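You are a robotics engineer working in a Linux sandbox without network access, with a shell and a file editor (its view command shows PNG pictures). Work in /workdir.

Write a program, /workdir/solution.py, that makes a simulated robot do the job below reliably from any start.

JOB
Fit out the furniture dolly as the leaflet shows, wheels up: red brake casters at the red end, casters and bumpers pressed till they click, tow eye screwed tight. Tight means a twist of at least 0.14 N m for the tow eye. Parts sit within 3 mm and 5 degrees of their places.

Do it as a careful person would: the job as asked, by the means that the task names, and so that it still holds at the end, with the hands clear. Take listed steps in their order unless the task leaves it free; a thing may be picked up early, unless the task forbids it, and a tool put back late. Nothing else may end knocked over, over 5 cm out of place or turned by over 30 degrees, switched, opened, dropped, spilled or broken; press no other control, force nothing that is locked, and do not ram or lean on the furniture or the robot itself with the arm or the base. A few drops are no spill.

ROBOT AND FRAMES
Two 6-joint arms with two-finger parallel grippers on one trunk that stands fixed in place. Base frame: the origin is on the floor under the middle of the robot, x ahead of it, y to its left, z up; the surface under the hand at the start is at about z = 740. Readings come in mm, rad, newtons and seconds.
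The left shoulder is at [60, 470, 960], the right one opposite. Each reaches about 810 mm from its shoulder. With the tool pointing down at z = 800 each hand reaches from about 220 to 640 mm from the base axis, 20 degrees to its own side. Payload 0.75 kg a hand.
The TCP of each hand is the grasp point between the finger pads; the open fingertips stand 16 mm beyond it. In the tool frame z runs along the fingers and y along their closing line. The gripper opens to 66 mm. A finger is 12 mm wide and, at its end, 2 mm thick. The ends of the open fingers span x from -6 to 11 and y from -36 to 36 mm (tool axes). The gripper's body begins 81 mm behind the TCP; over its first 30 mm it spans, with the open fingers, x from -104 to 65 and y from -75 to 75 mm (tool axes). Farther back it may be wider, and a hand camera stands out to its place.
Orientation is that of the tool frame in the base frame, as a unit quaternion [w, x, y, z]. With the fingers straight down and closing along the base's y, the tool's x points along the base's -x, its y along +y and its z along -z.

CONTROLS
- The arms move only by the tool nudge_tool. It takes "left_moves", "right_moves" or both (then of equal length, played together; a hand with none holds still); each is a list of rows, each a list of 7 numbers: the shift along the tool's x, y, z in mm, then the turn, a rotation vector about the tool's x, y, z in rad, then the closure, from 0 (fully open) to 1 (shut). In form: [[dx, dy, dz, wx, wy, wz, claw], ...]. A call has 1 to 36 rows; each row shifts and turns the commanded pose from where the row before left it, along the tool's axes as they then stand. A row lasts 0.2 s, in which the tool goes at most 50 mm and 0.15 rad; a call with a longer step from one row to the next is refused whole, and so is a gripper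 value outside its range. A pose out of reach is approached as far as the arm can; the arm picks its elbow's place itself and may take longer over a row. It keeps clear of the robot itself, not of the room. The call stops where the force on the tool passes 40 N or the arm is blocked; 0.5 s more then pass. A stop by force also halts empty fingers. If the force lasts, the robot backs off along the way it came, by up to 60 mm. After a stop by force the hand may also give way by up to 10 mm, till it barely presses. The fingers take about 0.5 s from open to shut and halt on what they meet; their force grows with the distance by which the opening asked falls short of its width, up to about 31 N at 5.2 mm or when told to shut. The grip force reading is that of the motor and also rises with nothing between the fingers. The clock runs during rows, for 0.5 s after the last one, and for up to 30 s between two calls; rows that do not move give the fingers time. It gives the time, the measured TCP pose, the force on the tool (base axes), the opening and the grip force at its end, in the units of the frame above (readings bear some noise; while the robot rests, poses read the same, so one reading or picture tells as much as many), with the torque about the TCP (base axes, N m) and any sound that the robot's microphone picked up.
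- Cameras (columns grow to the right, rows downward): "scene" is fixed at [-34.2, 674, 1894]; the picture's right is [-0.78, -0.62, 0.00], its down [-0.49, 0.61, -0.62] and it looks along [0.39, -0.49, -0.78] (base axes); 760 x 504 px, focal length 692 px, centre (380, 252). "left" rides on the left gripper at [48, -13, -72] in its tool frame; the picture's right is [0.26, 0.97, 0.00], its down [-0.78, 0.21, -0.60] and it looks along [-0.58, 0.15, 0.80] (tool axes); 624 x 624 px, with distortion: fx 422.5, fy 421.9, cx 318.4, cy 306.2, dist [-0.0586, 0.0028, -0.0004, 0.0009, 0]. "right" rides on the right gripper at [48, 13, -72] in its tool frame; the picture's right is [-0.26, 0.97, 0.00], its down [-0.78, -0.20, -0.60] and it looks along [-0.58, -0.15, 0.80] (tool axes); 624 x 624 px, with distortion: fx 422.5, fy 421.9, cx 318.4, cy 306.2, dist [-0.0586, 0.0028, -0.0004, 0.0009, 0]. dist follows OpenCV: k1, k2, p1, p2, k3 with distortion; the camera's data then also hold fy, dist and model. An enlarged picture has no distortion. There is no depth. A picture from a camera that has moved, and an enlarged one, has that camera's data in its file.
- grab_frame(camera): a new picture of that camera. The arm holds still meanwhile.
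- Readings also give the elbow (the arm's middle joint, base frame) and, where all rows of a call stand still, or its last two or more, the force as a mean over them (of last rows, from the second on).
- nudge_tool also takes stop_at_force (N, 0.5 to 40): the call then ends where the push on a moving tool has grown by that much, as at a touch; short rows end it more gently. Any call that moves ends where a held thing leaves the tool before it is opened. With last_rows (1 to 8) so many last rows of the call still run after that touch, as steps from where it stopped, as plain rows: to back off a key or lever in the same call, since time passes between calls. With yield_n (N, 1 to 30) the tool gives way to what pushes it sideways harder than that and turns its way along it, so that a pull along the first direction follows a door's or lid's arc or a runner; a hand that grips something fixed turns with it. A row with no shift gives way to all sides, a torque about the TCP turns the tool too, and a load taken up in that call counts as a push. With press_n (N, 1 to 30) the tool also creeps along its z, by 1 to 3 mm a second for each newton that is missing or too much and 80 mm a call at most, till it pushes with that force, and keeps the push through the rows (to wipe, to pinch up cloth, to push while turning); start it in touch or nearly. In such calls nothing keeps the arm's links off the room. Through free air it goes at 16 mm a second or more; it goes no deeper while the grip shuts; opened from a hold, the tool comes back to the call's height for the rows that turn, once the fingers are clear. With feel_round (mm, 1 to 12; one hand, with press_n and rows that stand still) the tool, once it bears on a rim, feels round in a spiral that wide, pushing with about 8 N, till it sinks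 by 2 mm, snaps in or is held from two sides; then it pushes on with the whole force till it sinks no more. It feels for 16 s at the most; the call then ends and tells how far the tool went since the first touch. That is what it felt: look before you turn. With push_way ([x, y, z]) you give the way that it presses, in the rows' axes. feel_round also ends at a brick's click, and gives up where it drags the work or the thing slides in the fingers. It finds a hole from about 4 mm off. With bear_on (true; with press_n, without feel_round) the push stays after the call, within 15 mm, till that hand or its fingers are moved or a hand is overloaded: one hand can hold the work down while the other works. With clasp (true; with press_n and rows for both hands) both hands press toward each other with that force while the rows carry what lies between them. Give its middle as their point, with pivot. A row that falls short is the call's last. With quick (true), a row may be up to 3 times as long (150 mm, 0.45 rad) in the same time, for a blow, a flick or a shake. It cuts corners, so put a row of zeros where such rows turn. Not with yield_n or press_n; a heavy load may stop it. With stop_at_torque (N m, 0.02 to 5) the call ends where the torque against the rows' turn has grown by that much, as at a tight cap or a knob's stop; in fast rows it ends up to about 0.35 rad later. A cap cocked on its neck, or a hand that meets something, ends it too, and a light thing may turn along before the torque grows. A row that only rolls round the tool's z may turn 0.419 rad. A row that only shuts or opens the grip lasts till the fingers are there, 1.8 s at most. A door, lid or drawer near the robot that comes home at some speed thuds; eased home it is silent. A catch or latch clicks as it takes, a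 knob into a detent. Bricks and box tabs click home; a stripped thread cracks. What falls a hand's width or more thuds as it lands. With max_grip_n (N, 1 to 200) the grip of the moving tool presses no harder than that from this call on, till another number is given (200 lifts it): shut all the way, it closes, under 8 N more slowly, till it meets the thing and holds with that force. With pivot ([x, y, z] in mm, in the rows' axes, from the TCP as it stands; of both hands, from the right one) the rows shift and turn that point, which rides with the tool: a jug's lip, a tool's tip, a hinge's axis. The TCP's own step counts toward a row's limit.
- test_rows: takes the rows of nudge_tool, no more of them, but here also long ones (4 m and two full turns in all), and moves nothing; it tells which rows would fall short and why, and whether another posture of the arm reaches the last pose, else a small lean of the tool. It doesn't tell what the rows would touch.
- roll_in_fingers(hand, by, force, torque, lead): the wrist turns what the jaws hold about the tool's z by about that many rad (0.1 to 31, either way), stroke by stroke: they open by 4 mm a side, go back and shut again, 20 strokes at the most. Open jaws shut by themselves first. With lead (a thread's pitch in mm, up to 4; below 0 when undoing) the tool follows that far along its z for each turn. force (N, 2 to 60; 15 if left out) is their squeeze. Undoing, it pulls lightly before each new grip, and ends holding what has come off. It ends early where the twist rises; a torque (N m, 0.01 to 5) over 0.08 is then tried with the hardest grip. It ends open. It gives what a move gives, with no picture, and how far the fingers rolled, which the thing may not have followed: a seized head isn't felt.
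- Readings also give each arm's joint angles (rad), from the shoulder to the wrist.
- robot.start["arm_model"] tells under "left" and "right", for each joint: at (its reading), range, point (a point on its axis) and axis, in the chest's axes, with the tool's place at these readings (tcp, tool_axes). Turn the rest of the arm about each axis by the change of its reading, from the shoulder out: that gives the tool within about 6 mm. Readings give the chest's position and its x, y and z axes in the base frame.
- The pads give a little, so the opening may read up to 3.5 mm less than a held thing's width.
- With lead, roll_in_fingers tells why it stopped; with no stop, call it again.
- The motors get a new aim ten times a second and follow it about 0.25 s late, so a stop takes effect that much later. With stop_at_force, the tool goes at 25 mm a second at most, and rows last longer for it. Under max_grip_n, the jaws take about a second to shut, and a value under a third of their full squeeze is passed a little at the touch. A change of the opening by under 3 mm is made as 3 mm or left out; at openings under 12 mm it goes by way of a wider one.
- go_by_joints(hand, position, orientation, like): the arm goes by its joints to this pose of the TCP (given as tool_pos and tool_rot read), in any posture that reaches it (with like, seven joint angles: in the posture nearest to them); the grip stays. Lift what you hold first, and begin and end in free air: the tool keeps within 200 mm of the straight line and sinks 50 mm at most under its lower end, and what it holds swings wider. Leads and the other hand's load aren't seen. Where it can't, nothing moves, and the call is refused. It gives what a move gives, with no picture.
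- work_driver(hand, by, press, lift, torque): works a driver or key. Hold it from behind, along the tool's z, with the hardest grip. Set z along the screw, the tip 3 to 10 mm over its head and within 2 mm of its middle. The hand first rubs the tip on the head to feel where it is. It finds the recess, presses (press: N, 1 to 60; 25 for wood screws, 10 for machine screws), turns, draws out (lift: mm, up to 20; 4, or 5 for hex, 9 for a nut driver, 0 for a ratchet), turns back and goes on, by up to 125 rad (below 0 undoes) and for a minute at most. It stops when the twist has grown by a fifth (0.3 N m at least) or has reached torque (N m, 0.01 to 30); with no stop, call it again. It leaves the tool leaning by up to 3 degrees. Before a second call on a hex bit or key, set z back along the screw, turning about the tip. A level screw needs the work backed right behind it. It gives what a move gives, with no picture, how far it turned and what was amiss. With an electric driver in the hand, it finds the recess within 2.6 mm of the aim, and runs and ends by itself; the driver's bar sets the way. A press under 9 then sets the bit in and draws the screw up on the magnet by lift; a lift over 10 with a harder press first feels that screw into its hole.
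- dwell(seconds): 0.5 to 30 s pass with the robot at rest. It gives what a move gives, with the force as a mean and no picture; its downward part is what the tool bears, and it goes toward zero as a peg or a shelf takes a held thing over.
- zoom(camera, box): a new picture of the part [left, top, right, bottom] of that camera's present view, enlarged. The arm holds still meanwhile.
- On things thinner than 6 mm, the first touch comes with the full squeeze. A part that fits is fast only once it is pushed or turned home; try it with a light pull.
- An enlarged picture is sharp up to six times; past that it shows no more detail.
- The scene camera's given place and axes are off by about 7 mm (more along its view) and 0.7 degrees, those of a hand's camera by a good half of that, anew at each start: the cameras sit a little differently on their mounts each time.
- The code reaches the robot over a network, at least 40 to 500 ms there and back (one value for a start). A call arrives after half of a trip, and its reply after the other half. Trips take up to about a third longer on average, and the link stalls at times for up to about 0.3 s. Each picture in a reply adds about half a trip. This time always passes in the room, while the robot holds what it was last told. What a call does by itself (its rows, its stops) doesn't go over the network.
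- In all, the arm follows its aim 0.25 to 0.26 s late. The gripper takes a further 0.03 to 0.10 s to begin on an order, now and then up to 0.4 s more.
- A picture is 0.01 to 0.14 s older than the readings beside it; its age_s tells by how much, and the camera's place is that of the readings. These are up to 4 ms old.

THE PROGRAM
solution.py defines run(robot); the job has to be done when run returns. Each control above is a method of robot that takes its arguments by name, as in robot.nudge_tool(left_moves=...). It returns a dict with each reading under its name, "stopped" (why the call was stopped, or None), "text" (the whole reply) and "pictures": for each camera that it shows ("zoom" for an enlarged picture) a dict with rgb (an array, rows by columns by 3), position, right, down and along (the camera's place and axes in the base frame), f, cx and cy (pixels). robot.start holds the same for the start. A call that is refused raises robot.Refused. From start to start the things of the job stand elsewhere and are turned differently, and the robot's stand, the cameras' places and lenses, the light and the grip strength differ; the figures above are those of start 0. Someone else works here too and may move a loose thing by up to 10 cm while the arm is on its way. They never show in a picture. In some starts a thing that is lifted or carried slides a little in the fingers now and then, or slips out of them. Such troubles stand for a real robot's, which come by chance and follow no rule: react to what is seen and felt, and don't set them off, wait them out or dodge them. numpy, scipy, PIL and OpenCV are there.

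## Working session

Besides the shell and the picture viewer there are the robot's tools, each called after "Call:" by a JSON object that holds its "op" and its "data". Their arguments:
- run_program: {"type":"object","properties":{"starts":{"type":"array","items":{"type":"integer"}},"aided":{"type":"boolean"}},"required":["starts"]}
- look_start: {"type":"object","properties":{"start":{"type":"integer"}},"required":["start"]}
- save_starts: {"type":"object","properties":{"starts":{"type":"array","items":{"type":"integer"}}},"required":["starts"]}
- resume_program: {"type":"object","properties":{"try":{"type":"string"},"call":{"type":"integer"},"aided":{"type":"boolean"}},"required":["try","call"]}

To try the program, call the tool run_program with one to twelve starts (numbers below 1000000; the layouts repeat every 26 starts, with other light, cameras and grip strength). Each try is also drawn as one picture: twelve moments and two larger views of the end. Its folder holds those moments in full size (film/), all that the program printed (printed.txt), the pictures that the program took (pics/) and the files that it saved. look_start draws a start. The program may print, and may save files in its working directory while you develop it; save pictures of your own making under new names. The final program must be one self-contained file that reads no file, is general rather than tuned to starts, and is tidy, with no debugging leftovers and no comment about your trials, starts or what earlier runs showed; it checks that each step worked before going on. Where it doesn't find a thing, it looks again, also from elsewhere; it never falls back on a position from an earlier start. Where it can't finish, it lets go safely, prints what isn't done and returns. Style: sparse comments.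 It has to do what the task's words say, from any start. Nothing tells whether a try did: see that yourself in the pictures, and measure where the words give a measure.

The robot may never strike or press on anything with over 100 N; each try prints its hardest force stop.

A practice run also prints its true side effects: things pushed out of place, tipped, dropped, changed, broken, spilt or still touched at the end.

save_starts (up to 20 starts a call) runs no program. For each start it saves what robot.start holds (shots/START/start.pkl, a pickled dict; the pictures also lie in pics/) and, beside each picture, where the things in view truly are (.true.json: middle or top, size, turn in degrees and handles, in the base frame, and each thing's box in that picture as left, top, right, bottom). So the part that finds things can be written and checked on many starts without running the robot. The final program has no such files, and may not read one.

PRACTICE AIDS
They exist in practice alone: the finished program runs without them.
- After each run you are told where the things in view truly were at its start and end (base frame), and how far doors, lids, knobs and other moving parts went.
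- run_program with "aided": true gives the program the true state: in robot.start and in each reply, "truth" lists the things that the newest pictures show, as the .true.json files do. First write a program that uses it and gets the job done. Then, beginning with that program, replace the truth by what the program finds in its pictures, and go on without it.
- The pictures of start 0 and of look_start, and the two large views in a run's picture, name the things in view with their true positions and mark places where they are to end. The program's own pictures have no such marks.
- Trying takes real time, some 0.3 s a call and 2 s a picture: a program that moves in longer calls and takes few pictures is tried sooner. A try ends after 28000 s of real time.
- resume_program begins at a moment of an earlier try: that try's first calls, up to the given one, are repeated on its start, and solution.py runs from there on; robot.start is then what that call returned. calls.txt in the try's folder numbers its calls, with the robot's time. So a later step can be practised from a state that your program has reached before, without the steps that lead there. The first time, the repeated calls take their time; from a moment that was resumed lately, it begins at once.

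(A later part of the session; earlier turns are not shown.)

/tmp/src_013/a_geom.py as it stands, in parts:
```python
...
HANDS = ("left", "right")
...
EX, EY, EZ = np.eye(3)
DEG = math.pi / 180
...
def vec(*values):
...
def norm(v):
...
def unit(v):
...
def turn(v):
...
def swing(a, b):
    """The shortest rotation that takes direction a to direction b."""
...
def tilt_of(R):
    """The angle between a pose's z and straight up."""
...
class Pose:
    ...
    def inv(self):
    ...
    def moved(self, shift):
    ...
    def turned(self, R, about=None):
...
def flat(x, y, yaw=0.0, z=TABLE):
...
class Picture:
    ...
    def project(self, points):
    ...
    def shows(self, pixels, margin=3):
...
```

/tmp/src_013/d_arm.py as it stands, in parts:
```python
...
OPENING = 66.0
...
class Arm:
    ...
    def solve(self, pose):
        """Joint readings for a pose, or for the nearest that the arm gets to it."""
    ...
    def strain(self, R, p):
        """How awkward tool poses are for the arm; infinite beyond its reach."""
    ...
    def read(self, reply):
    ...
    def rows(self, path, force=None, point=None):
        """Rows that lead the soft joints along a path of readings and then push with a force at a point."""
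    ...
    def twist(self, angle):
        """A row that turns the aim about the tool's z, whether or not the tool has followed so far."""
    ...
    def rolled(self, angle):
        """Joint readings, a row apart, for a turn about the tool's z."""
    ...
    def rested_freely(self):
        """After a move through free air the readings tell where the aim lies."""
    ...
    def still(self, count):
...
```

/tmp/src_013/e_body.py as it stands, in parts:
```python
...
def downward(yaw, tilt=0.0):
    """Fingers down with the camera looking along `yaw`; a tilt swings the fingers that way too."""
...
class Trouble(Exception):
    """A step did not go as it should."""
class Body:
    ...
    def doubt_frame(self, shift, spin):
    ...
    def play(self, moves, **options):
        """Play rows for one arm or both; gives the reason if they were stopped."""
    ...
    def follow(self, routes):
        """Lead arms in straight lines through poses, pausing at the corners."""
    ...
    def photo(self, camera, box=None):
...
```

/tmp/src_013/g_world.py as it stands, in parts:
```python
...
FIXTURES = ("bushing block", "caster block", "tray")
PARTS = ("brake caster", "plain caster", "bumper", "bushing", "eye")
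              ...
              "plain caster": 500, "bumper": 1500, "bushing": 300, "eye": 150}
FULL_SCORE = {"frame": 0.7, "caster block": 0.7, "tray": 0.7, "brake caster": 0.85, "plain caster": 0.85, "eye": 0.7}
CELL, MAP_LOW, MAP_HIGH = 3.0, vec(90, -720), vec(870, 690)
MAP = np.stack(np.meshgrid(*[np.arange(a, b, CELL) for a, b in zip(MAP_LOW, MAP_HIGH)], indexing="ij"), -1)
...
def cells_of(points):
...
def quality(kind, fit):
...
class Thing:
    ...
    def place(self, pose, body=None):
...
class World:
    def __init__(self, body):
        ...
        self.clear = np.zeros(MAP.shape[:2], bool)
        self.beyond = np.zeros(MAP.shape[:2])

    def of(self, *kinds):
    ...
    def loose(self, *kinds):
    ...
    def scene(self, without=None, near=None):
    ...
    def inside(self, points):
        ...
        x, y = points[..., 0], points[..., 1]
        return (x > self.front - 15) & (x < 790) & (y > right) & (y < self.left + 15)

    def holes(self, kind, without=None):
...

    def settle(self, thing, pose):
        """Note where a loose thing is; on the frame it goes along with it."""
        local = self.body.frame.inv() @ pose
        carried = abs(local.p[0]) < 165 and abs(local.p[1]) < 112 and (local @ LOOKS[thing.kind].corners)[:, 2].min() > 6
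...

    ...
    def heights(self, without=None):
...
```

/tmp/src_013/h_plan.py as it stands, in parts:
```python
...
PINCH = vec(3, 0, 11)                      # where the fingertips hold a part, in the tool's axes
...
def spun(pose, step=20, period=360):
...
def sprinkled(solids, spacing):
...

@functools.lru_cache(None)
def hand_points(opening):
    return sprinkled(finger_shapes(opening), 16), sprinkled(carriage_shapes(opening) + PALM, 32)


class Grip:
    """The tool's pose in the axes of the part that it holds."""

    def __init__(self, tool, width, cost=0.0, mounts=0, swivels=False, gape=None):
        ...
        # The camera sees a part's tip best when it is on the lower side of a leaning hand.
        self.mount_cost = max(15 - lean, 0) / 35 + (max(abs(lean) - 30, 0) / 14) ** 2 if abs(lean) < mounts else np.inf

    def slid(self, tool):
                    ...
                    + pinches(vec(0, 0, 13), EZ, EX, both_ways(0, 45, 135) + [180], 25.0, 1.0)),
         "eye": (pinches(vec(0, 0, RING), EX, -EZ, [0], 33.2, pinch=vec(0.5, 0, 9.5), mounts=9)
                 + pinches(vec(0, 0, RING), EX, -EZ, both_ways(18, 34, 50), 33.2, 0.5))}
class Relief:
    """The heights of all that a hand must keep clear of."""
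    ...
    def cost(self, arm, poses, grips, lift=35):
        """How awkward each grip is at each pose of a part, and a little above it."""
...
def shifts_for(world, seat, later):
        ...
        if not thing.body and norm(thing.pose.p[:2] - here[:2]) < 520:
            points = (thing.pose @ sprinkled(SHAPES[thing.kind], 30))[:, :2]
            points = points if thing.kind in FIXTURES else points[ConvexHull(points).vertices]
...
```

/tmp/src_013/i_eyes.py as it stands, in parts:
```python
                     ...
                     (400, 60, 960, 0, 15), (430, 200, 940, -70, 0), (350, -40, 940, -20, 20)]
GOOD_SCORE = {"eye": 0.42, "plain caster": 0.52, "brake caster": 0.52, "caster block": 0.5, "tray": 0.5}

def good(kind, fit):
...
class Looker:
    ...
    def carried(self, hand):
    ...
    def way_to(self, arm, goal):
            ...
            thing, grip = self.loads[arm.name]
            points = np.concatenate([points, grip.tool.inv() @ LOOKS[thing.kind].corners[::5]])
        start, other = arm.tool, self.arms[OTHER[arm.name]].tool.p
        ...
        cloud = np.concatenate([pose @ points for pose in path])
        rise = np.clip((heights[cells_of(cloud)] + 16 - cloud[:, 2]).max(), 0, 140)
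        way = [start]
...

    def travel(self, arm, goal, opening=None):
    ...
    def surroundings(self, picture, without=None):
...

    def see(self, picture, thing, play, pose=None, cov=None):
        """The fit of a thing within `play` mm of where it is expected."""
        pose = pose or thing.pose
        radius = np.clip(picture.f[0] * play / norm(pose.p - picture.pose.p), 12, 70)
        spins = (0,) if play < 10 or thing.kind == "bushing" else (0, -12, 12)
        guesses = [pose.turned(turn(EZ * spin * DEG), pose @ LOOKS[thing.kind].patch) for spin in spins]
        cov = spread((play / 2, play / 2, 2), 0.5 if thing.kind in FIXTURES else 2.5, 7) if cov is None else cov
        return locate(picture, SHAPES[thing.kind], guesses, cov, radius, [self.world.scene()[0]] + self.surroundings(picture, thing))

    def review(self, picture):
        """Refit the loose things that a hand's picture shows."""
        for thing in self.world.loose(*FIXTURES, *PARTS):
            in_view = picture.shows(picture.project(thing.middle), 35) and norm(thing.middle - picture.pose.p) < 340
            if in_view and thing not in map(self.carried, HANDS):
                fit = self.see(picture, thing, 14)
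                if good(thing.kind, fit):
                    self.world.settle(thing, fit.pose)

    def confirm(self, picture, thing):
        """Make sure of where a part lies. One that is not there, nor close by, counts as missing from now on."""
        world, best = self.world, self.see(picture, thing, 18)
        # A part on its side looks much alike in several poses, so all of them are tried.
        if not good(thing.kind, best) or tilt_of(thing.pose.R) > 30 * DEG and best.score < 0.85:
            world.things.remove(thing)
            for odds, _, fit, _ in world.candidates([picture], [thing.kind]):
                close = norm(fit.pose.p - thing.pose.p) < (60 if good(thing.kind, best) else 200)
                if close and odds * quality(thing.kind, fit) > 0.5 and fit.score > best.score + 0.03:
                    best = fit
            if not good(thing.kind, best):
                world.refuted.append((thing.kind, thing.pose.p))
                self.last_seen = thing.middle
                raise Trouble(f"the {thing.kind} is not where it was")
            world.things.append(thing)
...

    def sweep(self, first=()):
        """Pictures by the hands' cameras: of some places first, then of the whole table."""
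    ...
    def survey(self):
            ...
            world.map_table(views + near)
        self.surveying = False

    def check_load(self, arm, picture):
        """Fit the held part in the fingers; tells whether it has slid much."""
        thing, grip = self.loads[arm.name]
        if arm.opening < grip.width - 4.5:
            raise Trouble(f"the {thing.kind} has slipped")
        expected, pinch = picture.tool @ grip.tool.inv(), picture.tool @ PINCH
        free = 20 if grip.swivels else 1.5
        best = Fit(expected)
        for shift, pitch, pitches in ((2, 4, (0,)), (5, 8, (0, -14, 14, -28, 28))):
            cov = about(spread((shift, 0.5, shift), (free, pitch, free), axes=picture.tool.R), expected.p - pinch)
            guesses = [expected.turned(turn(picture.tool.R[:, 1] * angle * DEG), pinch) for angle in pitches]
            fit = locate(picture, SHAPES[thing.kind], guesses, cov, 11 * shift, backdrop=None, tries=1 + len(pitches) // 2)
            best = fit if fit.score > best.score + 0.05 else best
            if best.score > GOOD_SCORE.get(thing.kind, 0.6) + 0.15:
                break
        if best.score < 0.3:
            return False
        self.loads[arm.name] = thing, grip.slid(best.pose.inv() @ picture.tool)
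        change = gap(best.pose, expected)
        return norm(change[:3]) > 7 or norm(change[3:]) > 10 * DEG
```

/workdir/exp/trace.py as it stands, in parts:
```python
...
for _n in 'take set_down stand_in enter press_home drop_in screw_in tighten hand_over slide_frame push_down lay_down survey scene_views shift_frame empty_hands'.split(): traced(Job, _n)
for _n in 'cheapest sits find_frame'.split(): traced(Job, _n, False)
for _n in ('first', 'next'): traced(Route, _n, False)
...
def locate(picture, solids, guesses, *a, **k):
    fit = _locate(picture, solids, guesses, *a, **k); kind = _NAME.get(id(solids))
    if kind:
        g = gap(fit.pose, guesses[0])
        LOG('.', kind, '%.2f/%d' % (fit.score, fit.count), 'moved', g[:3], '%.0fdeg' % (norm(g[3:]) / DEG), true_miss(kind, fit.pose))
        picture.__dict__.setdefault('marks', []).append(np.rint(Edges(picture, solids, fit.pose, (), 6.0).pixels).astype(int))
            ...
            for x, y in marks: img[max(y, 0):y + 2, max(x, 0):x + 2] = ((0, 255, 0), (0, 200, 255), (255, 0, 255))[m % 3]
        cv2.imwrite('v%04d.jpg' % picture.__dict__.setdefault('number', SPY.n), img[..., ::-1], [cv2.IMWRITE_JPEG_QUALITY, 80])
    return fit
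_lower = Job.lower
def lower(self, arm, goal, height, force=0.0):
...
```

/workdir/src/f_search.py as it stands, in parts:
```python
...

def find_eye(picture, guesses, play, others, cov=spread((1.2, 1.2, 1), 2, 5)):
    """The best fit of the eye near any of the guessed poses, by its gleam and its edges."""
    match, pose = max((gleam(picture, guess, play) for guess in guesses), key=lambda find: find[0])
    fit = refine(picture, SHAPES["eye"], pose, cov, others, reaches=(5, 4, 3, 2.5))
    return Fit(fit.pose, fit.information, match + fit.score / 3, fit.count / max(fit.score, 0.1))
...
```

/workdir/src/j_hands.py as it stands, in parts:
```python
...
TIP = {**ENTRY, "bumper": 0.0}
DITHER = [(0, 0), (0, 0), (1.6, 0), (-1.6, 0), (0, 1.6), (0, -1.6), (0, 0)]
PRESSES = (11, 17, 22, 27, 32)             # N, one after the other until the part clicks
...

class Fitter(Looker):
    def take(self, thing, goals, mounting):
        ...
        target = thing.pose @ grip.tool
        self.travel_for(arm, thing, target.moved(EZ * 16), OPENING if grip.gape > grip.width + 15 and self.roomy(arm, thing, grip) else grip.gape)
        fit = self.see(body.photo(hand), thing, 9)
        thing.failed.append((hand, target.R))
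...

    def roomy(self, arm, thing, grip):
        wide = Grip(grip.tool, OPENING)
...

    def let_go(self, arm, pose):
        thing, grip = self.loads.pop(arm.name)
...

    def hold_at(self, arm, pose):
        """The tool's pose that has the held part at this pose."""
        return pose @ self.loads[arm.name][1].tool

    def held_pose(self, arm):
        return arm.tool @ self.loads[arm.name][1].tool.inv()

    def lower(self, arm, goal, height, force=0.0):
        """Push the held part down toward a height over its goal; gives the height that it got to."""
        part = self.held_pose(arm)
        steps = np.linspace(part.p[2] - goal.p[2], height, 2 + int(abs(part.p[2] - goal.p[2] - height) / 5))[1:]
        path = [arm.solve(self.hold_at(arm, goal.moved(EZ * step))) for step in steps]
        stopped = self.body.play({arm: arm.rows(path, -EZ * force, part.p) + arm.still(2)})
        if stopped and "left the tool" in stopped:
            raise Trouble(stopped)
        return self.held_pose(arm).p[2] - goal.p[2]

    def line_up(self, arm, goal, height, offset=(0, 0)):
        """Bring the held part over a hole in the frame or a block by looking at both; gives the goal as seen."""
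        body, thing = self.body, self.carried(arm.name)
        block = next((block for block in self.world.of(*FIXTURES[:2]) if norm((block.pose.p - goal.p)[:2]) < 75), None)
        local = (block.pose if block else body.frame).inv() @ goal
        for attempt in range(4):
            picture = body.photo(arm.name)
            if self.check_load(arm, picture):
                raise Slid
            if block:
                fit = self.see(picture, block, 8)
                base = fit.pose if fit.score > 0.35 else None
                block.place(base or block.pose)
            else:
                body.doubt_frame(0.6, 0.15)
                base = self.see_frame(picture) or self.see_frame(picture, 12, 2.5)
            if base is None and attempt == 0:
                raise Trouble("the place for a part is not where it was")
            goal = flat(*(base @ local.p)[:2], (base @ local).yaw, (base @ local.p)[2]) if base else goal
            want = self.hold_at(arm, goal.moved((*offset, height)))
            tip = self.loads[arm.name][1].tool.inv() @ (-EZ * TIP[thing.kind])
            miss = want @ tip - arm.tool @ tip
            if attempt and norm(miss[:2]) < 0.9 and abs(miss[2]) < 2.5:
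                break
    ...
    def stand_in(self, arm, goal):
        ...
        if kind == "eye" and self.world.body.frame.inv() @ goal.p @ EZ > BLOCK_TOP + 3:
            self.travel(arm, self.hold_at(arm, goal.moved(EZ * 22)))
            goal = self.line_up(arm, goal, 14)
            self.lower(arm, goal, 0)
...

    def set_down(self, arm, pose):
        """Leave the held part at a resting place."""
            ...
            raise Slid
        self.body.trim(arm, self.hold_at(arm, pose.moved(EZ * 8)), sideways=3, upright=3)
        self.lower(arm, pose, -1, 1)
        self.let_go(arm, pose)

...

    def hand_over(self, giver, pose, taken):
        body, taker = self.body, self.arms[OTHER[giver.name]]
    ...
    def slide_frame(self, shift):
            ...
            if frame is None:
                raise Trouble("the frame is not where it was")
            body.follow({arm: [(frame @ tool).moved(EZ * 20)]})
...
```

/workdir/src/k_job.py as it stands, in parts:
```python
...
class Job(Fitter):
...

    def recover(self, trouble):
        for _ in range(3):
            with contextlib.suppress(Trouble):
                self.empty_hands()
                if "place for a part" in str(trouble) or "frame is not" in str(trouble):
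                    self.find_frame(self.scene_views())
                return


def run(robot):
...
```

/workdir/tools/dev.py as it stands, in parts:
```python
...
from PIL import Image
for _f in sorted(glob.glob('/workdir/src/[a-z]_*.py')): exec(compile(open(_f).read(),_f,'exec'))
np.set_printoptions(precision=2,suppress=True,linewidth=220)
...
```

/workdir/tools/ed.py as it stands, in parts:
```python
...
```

```bash
cd /workdir; ls /tmp/survey*.pkl | wc -l; rm -f /tmp/survey*.pkl; (python3 tools/t.py 0 2 4 6 10 11 > /tmp/o1.txt 2>&1 &  python3 tools/t.py 3 5 7 8 > /tmp/o2.txt 2>&1; wait); grep -hv "^   " /tmp/o1.txt /tmp/o2.txt | cut -c1-260
```

```text
12
0 25 5 4 ['plain caster', '/'] [] edge 292.5 388.5 ['plain caster d236 yaw163 tilt93/93'] 
2 27 6 4 ['brake caster', 'bumper', 'bushing', '/'] [] edge 241.5 388.5 ['bumper d155 yaw0 tilt180/0'] 
4 27 4 4 ['tray', 'bumper', 'bushing', '/'] ['tray'] edge 241.5 391.5 [] 
6 25 2 3 ['bushing', '/'] [] edge 292.5 490.5 ['bushing d5 yaw0 tilt0/6'] 
10 24 11 3 ['plain caster', '/'] [] edge 244.5 340.5 ['plain caster d5 yaw-134 tilt93/93'] 
11 29 2 2 ['brake caster', '/'] [] edge 244.5 490.5 ['plain caster d7 yaw-152 tilt93/93', 'brake caster d21 yaw-136 tilt93/91'] 
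3 25 0 3 ['/'] [] edge 292.5 487.5 ['bushing d10 yaw0 tilt0/5'] 
5 23 42 4 ['plain caster', 'bushing', '/', 'plain caster'] [] edge 292.5 289.5 ['plain caster d469 yaw34 tilt0/0'] 
7 26 0 3 ['/'] [] edge 241.5 436.5 ['brake caster d6 yaw-8 tilt92/92', 'plain caster d7 yaw1 tilt0/4'] 
8 26 54 4 ['caster block', 'tray', 'brake caster', 'plain caster', 'bumper', 'bushing', '/', 'plain caster'] ['tray'] edge 244.5 439.5 ['plain caster d5 yaw3 tilt0/0', 'caster block d12 yaw0 tilt1/0', 'brake caster d22 yaw2 tilt0/0', 'plain caster d56 yaw53 ti
```

```bash
cd /workdir; mkdir -p /tmp/srcold; cp src/*.py /tmp/srcold/; cp /tmp/src_013/b_model.py /tmp/src_013/c_parts.py /tmp/src_013/f_search.py /tmp/srcold/; sed -i "s#glob.glob('/workdir/src/\[a-z\]_\*.py')#glob.glob(os.environ.get('SRC','/workdir/src')+'/[a-z]_*.py')#" tools/dev.py; export SRC=/tmp/srcold; (python3 tools/t.py 0 2 10 11 > /tmp/o1.txt 2>&1 &  python3 tools/t.py 5 8 > /tmp/o2.txt 2>&1; wait); grep -hv "^   " /tmp/o1.txt /tmp/o2.txt | cut -c1-300
```

```text
0 24 17 3 ['plain caster', '/'] [] edge 292.5 388.5 [] 
2 28 5 3 ['bumper', 'bushing', '/'] [] edge 241.5 388.5 ['bumper d155 yaw0 tilt180/0'] 
10 24 11 3 ['plain caster', '/'] [] edge 244.5 340.5 ['plain caster d13 yaw-162 tilt93/93'] 
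11 27 34 2 ['brake caster', 'plain caster', '/'] [] edge 244.5 490.5 ['brake caster d20 yaw-138 tilt93/91', 'plain caster d4 yaw-135 tilt93/93'] 
5 21 35 3 ['plain caster', 'bushing', '/', 'plain caster'] ['plain caster'] edge 292.5 289.5 [] 
8 26 52 2 ['caster block', 'tray', 'plain caster', 'bumper', 'bushing', '/', 'plain caster'] ['tray', 'plain caster'] edge 244.5 439.5 ['brake caster d7 yaw-0 tilt0/0', 'brake caster d7 yaw0 tilt0/0', 'plain caster d6 yaw3 tilt0/0', 'caster block d12 yaw0 tilt1/0'] 
```

```bash
cd /workdir
python3 - <<'E'
exec(open('/workdir/tools/ed.py').read())
# ---- world
sub('g_world.py','''        return (x > self.front - 15) & (x < 790) & (y > right) & (y < self.left + 15)
''','''        return (x > self.front - 15) & (x < 790) & (y > right) & (y < self.left + 15) & (self.beyond[cells_of(points)] < self.leeway)
''')
sub('g_world.py','''        self.beyond = np.zeros(MAP.shape[:2])
''','''        self.beyond, self.leeway = np.zeros(MAP.shape[:2]), np.inf
''')
sub('g_world.py','''        """Note where a loose thing is; on the frame it goes along with it."""
''','''        """Note where a loose thing is. On the frame it goes along with it, and a block takes along what stands in it."""
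        for part in self.loose(*PARTS) if thing.kind in FIXTURES else ():
            if self.block_under(part.pose.p) is thing:
                part.place(pose @ thing.pose.inv() @ part.pose)
''')
sub('g_world.py','''    def settle(self, thing, pose):''','''    def block_under(self, point):
        for block in self.of(*FIXTURES[:2]):
            if np.all(np.abs(block.pose.inv() @ point - EZ * BLOCK_TOP) < (50, 68, 6)):
                return block

    def settle(self, thing, pose):''')
# ---- plan
sub('h_plan.py','''@functools.lru_cache(None)
def hand_points(''','''@functools.lru_cache(None)
def part_points(kind):
    return sprinkled(SHAPES[kind], 20)


@functools.lru_cache(None)
def hand_points(''')
sub('h_plan.py','''if abs(lean) < mounts else np.inf
''','''if -tool.R[2, 2] > math.cos(mounts * DEG) else np.inf
''')
sub('h_plan.py','''            points = (thing.pose @ sprinkled(SHAPES[thing.kind], 30))[:, :2]''','''            points = (thing.pose @ part_points(thing.kind))[:, :2]''')
sub('h_plan.py','pinch=vec(0.5, 0, 9.5), mounts=9)','pinch=vec(1, 0, 9.5), mounts=10)')
# ---- eyes
sub('i_eyes.py','LOOKS[thing.kind].corners[::5]','part_points(thing.kind)')
sub('i_eyes.py','+ 16 - cloud[:, 2]).max(), 0, 140)','+ 20 - cloud[:, 2]).max(), 0, 140)')
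sub('i_eyes.py','GOOD_SCORE = {"eye": 0.42,','GOOD_SCORE = {"eye": 0.6,')
sub('g_world.py','"plain caster": 0.85, "eye": 0.7}','"plain caster": 0.85, "eye": 0.85}')
between('i_eyes.py','    def see(self, picture, thing','    def confirm(','''    def see(self, picture, thing, play, pose=None, cov=None):
        """The fit of a thing within `play` mm of where it is expected."""
        pose, others = pose or thing.pose, self.world.scene()[:1] + self.surroundings(picture, thing)
        spins = range(-20, 21, 5) if thing.kind == "eye" else (0,) if play < 10 or thing.kind == "bushing" else (0, -12, 12)
        guesses = [pose.turned(turn(EZ * spin * DEG), pose @ LOOKS[thing.kind].patch) for spin in spins]
        if thing.kind == "eye":
            return find_eye(picture, guesses, play, others, *[cov][:cov is not None])
        radius = np.clip(picture.f[0] * play / norm(pose.p - picture.pose.p), 12, 70)
        cov = spread((play / 2, play / 2, 2), 0.5 if thing.kind in FIXTURES else 2.5, 7) if cov is None else cov
        return locate(picture, SHAPES[thing.kind], guesses, cov, radius, others)

    def see_block(self, picture, block):
        """The fit of a block, also if it has been moved."""
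        fit = self.see(picture, block, 14)
        if not good(block.kind, fit):
            evidence = Evidence(picture, self.world.scene(block))
            for found in evidence.search(block.kind, lambda points: np.linalg.norm(points - block.pose.p, axis=-1) < 160, 2):
                fit = found if quality(block.kind, found) > 0.7 and found.score > fit.score + 0.1 else fit
            if block.kind == "caster block" and fit.pose.R[:, 0] @ block.pose.R[:, 0] < 0:
                fit.pose = fit.pose.turned(turn(EZ * math.pi))
        return fit

    def review(self, picture):
        """Refit the loose things that a hand's picture shows."""
        for thing in self.world.loose(*FIXTURES) + self.world.loose(*PARTS):
            in_view = picture.shows(picture.project(thing.middle), 35) and norm(thing.middle - picture.pose.p) < 340
            if in_view and thing not in map(self.carried, HANDS):
                fit = self.see_block(picture, thing) if thing.kind in FIXTURES[:2] else self.see(picture, thing, 14)
                if good(thing.kind, fit):
                    self.world.settle(thing, fit.pose)

''')
sub('i_eyes.py','return find_eye(picture, guesses, play, others, *[cov][:cov is not None])','return find_eye(picture, guesses, play, others, cov)')
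sub('f_search.py','def find_eye(picture, guesses, play, others, cov=spread((1.2, 1.2, 1), 2, 5)):','def find_eye(picture, guesses, play, others, cov=None):')
sub('f_search.py','''pose, cov, others, reaches=(5, 4, 3, 2.5))''','''pose, spread((1.2, 1.2, 1), 2, 5) if cov is None else cov, others, reaches=(5, 4, 3, 2.5))''')
sub('i_eyes.py','''        self.surveying = False
''','''        self.surveying, world.leeway = False, 70
''')
between('i_eyes.py','    def check_load(',None,'''    def check_load(self, arm, picture):
        """Fit the held part in the fingers; tells whether it has slid much."""
        thing, grip = self.loads[arm.name]
        if arm.opening < grip.width - 4.5:
            raise Trouble(f"the {thing.kind} has slipped")
        shape, others = SHAPES[thing.kind], self.world.scene()[:1] + self.surroundings(picture, thing)
        expected, pinch, axes = picture.tool @ grip.tool.inv(), picture.tool @ PINCH, picture.tool.R
        backdrop = "table" if unit(pinch - picture.pose.p)[2] < -0.6 else None
        free = 20 if grip.swivels else 4 if thing.kind == "eye" else 1.2
        best, sure = Fit(expected), GOOD_SCORE.get(thing.kind, 0.6) + 0.12
        for shift, pitch, pitches in ((1.5, 3, (0,)), (3, 5, (0, -7, 7)), (6, 12, range(-35, 36, 7))):
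            cov = about(spread((shift, 0.6, shift), (free, pitch, free), axes=axes), expected.p - pinch)
            guesses = [expected.turned(turn(axes[:, 1] * angle * DEG), pinch) for angle in pitches]
            if thing.kind == "eye":
                fit = find_eye(picture, guesses, 1.5 * shift, others, cov)
            else:
                fit = locate(picture, shape, guesses, cov, 8 * shift, others, backdrop, tries=1 + len(pitches) // 3)
            # Between the pads a part can slide and swing, but not move across them.
            across = (fit.pose @ (expected.inv() @ pinch) - pinch) @ axes[:, 1]
            if abs(across) < 2.2 and fit.score > best.score + 0.05:
                best = fit
            if best.score > sure:
                break
        if best.score < sure - 0.35:
            return False
        self.loads[arm.name] = thing, grip.slid(best.pose.inv() @ picture.tool)
        change = gap(best.pose, expected)
        return norm(change[:3]) > 7 or norm(np.cross(change[3:], expected.R[:, 2])) > 10 * DEG
''')
# ---- hands
sub('j_hands.py','''DITHER = [(0, 0), (0, 0), (1.6, 0)''','''HOVER = 6.0                                # how far over its hole a part is lined up
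DITHER = [(0, 0), (0, 0), (1.6, 0)''')
between('j_hands.py','''        self.travel_for(arm, thing, target.moved''','''        fit = self.see(body.photo(hand), thing, 9)''','''        wide = Relief(world.heights(thing)).cost(arm, [thing.pose.moved(EZ * 14)], [Grip(grip.tool, OPENING)])[0, 0] < 0.4
        arm.claw = 0.0 if wide else 1 - grip.gape / OPENING
        body.follow({arm: self.way_to(arm, target.moved(EZ * 41)) + [target.moved(EZ * 16)]})
''')
between('j_hands.py','    def roomy(','    def let_go(','')
between('j_hands.py','    def hold_at(','    def set_down(','''    def hold_at(self, arm, pose):
        """The tool's pose that has the held part at this pose. An upright eye is held plumb, to be turned."""
        thing, grip = self.loads[arm.name]
        tool = pose @ grip.tool
        if thing.kind == "eye" and np.isfinite(grip.mount_cost) and tilt_of(pose.R) < DEG:
            return tool.turned(swing(tool.R[:, 2], -EZ), pose @ (-EZ * EYE_SHANK))
        return tool

    def held_pose(self, arm):
        return arm.tool @ self.loads[arm.name][1].tool.inv()

    def height_over(self, arm, goal):
        return self.held_pose(arm).p[2] - goal.p[2]

    def lower(self, arm, goal, height, force=0.0):
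        """Push the held part down toward a height over its goal; gives the height that it got to."""
        start = self.height_over(arm, goal)
        steps = np.linspace(start, height, 2 + int(abs(start - height) / 5))[1:]
        path = [arm.solve(self.hold_at(arm, goal.moved(EZ * step))) for step in steps]
        stopped = self.body.play({arm: arm.rows(path, -EZ * force, self.held_pose(arm).p) + arm.still(2)})
        if stopped and "left the tool" in stopped:
            raise Trouble(stopped)
        return self.height_over(arm, goal)

    def feel_down(self, arm, goal, height):
        """Lower the held part a little at a time, until it is at a height or rests on something; gives its height."""
        at, misses = self.height_over(arm, goal), 0
        while at > height + 1 and misses < 2:
            step = min(4, at - height + 1)
            before, at = at, self.lower(arm, goal, at - step - 2.5 * misses)
            misses = 0 if before - at > 0.4 * step else misses + 1
            if before - at > 0.7 * step:
                arm.rested_freely()
        return at

    def sight(self, arm, goal):
        """Look at the held part and its hole in the frame or a block; gives the goal as seen, or None."""
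        body, world = self.body, self.world
        block, picture = world.block_under(goal.p), body.photo(arm.name)
        local = (block.pose if block else body.frame).inv() @ goal
        if block:
            fit = self.see(picture, block, 8)
            base = fit.pose if fit.score > 0.35 else None
            world.settle(block, base or block.pose)
        else:
            body.doubt_frame(0.5, 0.12)
            base = self.see_frame(picture) or self.see_frame(picture, 12, 2.5)
        if self.check_load(arm, picture):
            raise Slid
        return base and flat(*(base @ local.p)[:2], (base @ local).yaw, (base @ local.p)[2])

    def line_up(self, arm, goal, height, offset=(0, 0)):
        """Bring the held part over its hole by sight; gives the goal as seen."""
        for attempt in range(4):
            seen = self.sight(arm, goal)
            if seen is None and attempt == 0:
                raise Lost("the place for a part is not where it was")
            goal = seen or goal
            want = self.hold_at(arm, goal.moved((*offset, height)))
            if not np.isfinite(arm.strain(want.R, want.p)):
                raise Slid
            tip = self.loads[arm.name][1].tool.inv() @ (-EZ * TIP[self.carried(arm.name).kind])
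            miss = want @ tip - arm.tool @ tip
            if attempt and norm(miss[:2]) < 0.9 and -5 < miss[2] < 2.5:
                break
            if norm(miss) > 5:
                self.body.follow({arm: [want]})
            self.body.trim(arm, want, tip, sideways=0.6, upright=2, tries=5)
        return goal

    def enter(self, arm, goal):
        """Start the held part into its hole; gives the goal as it is felt then."""
        kind = self.carried(arm.name).kind
        entry = ENTRY[kind]
        self.travel(arm, self.hold_at(arm, goal.moved(EZ * (entry + HOVER + 6))))
        for offset in DITHER:
            goal = self.line_up(arm, goal, entry + HOVER, offset)
            if self.feel_down(arm, goal.moved((*offset, 0)), entry - 7) < entry - 4:
                return goal.moved((self.held_pose(arm).p - goal.p) * (1, 1, 0))
            self.body.follow({arm: [self.hold_at(arm, goal.moved(EZ * (entry + HOVER + 6)))]})
        raise Trouble(f"the {kind} does not go into its hole")

    def stand_in(self, arm, goal):
        """Leave the held part standing in a hole."""
        goal = self.enter(arm, goal)
        if self.lower(arm, goal, 2) > 5:
            self.lower(arm, goal, 2, 5)
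        self.let_go(arm, goal)

''')
sub('j_hands.py','''class Fitter(Looker):''','''class Lost(Trouble):
    """The frame or a block is not where it was."""


class Fitter(Looker):''')
sub('j_hands.py','''        self.body.trim(arm, self.hold_at(arm, pose.moved(EZ * 8)), sideways=3, upright=3)
        self.lower(arm, pose, -1, 1)
''','''        self.body.trim(arm, self.hold_at(arm, pose.moved(EZ * 10)), sideways=3, upright=4)
        self.feel_down(arm, pose, -3)
''')
sub('j_hands.py','''                raise Trouble("the frame is not where it was")''','''                raise Lost("the frame is not where it was")''')
between('j_hands.py','''        self.travel(arm, self.hold_at(arm, goal.moved(EZ * 22)))
        for offset in DITHER:''','    def hand_over(','''        above = EYE_SHANK + HOVER
        self.travel(arm, self.hold_at(arm, goal.moved(EZ * (above + 6))))
        for offset in DITHER:
            goal = self.line_up(arm, goal, above, offset)
            self.feel_down(arm, goal.moved((*offset, 0)), EYE_SHANK - 5)
            goal = self.sight(arm, goal) or goal
            tip = self.held_pose(arm) @ (-EZ * EYE_SHANK) - goal.p
            if norm(tip[:2]) < 1.7 and tip[2] < 0:
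                break
            body.follow({arm: [self.hold_at(arm, goal.moved(EZ * (above + 6)))]})
        else:
            raise Trouble("the eye does not go into the insert")
        for _ in range(2):
            body.play({arm: arm.rows(arm.rolled(2.75), -EZ * 2) + arm.still(1)})
        yaw = self.held_pose(arm).yaw
        del self.loads[arm.name]
        body.grip(58, arm)
        self.world.settle(thing, flat(*goal.p[:2], yaw, goal.p[2] + 7))
        return self.tighten(arm, thing, seat)

    def see_eye_in(self, arm, thing, seat):
        """Find how the eye stands in the insert; gives its height, or None if it does not stand there."""
        picture = self.body.photo(arm.name)
        self.see_frame(picture)
        axis = self.body.frame @ seat.point
        guesses = [pose for rise in (0, 3.5, 7) for pose in spun(Pose(axis + EZ * rise), 8, 180)]
        fit = find_eye(picture, guesses, 1.5, self.world.scene(thing), spread((0.7, 0.7, 2.5), 1.5, 5))
        if good("eye", fit) and norm((fit.pose.p - axis)[:2]) < 3.5:
            self.world.settle(thing, flat(*axis[:2], fit.pose.yaw, fit.pose.p[2]))
            return fit.pose.p[2] - axis[2]

    def tighten(self, arm, thing, seat):
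        body, height, sure = self.body, 7.0, False
        for _ in range(24):
            height = height if sure else self.see_eye_in(arm, thing, seat)
            if height is None:
                break
            # The fingers close across the ring, the wrist as far back as it goes.
            axis = body.frame @ seat.point
            holds = [Pose(axis + EZ * (height + 34.5), downward(thing.pose.yaw + k * math.pi)) for k in range(2)]
            hold = min(holds, key=lambda pose: abs(arm.solve(pose)[5] * arm.signs[5] + 1.55))
            body.follow({arm: [hold]})
            body.trim(arm, hold, sideways=1.5, upright=2.5, tries=3)
            body.grip(0, arm)
            start, sure = arm.roll, 2.5 < arm.opening < 10
            tight = sure and self.wind(arm, min(start + math.pi, 3.0))
            body.grip(52, arm)
            height = max(height - (arm.roll - start) * PITCH / (2 * math.pi), 0)
            self.world.settle(thing, flat(*axis[:2], arm.tool.yaw if sure else thing.pose.yaw, axis[2] + height))
            if tight:
                body.follow({arm: [arm.tool.moved(EZ * 20)]})
                height, sure = self.see_eye_in(arm, thing, seat), False
                if height is None or height < 2.5:
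                    body.follow({arm: [arm.tool.moved(EZ * 30)]})
                    return True
        body.grip(OPENING, arm)
        body.follow({arm: [arm.tool.moved(EZ * 45)]})
        return False

    def wind(self, arm, end):
        """Roll the wrist on to an angle; tells whether the eye came tight before that."""
        while arm.roll < end - 0.25:
            if not self.body.play({arm: arm.rows(arm.rolled(end - arm.roll)) + arm.still(1)}, stop_at_torque=0.1):
                break
            for _ in range(30):
                self.body.play({arm: arm.twist(0.022) + arm.still(1)})
                if -arm.torque[2] > TIGHT:
                    self.body.play({arm: arm.twist(-0.035) + arm.still(1)})
                    return True
                if arm.roll > 3.02:
                    break
        return False

''')
# ---- job
sub('k_job.py','''        self.lower(arm, pose, -1, 1)
''','''        self.feel_down(arm, pose, -3)
''')
between('k_job.py','    def recover(','\n\ndef run','''    def recover(self, trouble):
        for _ in range(3):
            with contextlib.suppress(Trouble):
                if isinstance(trouble, Lost):
                    self.body.follow({arm: [arm.tool.moved(EZ * np.clip(900 - arm.tool.p[2], 0, 70))] for arm in self.arms.values()})
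                    self.find_anew()
                self.empty_hands()
                return
''')
sub('i_eyes.py','''    def sweep(self''','''    def find_anew(self):
        """Look for the frame and the blocks by the scene camera."""
        views = self.scene_views()
        self.find_frame(views)
        for block, view in itertools.product(self.world.of(*FIXTURES[:2]), views[1:]):
            if view.shows(view.project(block.middle), 60):
                fit = self.see_block(view, block)
                self.world.settle(block, fit.pose if good(block.kind, fit) else block.pose)

    def sweep(self''')
s=open('/workdir/exp/trace.py').read()
s=s.replace("'cheapest sits find_frame'","'cheapest sits find_frame see_eye_in wind'")
s=s.replace('''_lower = Job.lower''','''_find_eye = find_eye
def find_eye(picture, guesses, play, others, cov=None):
    fit = _find_eye(picture, guesses, play, others, cov)
    if picture.camera != 'scene' and fit.score > .5 or len(guesses) in (1, 9, 69): mark(picture, 'eye', fit, guesses[len(guesses) // 2])
    return fit
_lower = Job.lower''')
s=s.replace('''    if kind:
        g = gap(fit.pose, guesses[0])
''','''    if kind: mark(picture, kind, fit, guesses[0])
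    return fit
def mark(picture, kind, fit, guess):
        g = gap(fit.pose, guess); solids = SHAPES[kind]
''').replace('''JPEG_QUALITY, 80])
    return fit
''','''JPEG_QUALITY, 80])
''')
open('/workdir/exp/trace.py','w').write(s)
E
tools/mk.sh; python3 tools/t.py 1 9 | cut -c1-200 | grep -v "^   "; cat tools/p.py
```

```text
1 26 0 2 ['/'] [] edge 244.5 388.5 [] 
9 26 0 2 ['/'] [] edge 292.5 439.5 [] 
exec(open('/tmp/mkworld.py').read())
def lean(g): return int(round(math.atan2(-g.tool.R[2,0],-g.tool.R[2,2])/DEG))
def best(w,seat):
    out=[]
    for t in w.loose(seat.kind):
        r=Route(w,t,seat.goals(w.body.frame)); f=r.first()
        out.append((f[0],t,r))
    if min(o[0] for o in out)>RELAY+1: out=[(r.first()[0],t,r) for _,t,r in out]
    return min(out,key=lambda o:o[0])
def carry(w,t,goals,mount=True):
    s=''
    for k in range(5):
        c,h,g=Route(w,t,goals,mount).first()
        if not np.isfinite(c): return s+'STUCK'
        s+='%s%d'%(h[0].upper(),lean(g))
        while True:
            c,step,pose,g2=Route(w,t,goals,mount,g).next(h)
            if step!='hand over': break
            h,g=OTHER[h],g2; s+='=%s%d'%(h[0].upper(),lean(g))
        w.settle(t,pose)
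        if step=='goal': return s
        s+='>(%d,%d,%d)'%(*pose.p[:2],pose.p[2]-TABLE)
for s in map(int,sys.argv[1:]):
    w=world_of(s); b=w.body; t0=time.time(); steps=leaflet_steps(); print('==',s,b.state[36:]/(1,1,DEG),w.front,w.missing(WANTED))
    for si,step in enumerate(steps):
        line=[]
        for it in range(8):
            seats=[x for x in step if not x.thing]
            if not seats: break
            hard=lambda seat:min(min(reach_cost(a,seat,stacked([b.frame]))[0] for a in b.arms.values()),50)+min(norm(b.frame@seat.point-a.shoulder) for a in b.arms.values())/200
            seat=(min if step[0].kind=='bumper' else max)(seats,key=hard)
            c,t,r=best(w,seat)
            if not borne(w,stacked([b.frame]),seat.point)[0]: c=np.inf
            if c>(9 if seat.kind not in CASTERS else 16):
                later=[x for st in steps for x in st if not x.thing and x is not seat]; here=b.state[36:].copy(); ok=None
                for n,sh in enumerate(itertools.islice(shifts_for(w,seat,later),10)):
                    gc=sh.find_grips(w)
                    if gc<12:
                        b.state[36:]=(*sh.path[-1].p[:2],sh.path[-1].yaw); c2=best(w,seat)[0]; b.state[36:]=here
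                        if c2<min(c-2,25): ok=sh; break
                if ok:
                    for o in sh.in_the_way: line.append('aside %s %s'%(o.kind,carry(w,o,w.on_table(o,sh.swept(),30),False)))
                    b.state[36:]=(*sh.path[-1].p[:2],sh.path[-1].yaw); line.append('[c%.0f SHIFT#%d %s g%.1f]'%(c,n,np.round((b.state[36:]-here)/(1,1,DEG)),gc)); continue
                line.append('[no shift]')
                if not np.isfinite(c): line.append('FAIL %s %s pick %s goal %s'%(t.pose.p,t.pose.R[:,2],[r.relief.cost(a,[t.pose],r.grips).min().round(1) for a in b.arms.values()],[r.direct[h].min().round(1) for h in HANDS])); break
            line.append('%s(%.1f)'%(carry(w,t,seat.goals(b.frame)),c)); seat.thing=t; t.fitted=True
        print('  ',step[0].kind,' '.join(line),flush=True)
    print('   cpu %.0f'%(time.time()-t0))
```

```bash
cd /workdir; wc -l src/*; ls runs | tail -5; cat tools/mk.sh
```

```text
   159 src/a_geom.py
   258 src/b_model.py
    87 src/c_parts.py
   167 src/d_arm.py
   197 src/e_body.py
   202 src/f_search.py
   234 src/g_world.py
   339 src/h_plan.py
   298 src/i_eyes.py
   350 src/j_hands.py
   151 src/k_job.py
  2442 total
012_start7
012_start8
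012_start9
013_start1
013_start12
#!/bin/bash
# mk.sh [python line...] : dev build
cd /workdir; cat src/[a-x]_*.py exp/trace.py > solution.py; for l in "$@"; do echo "$l" >> solution.py; done; python3 -m py_compile solution.py; python3 -m pyflakes solution.py 2>/dev/null | head
```

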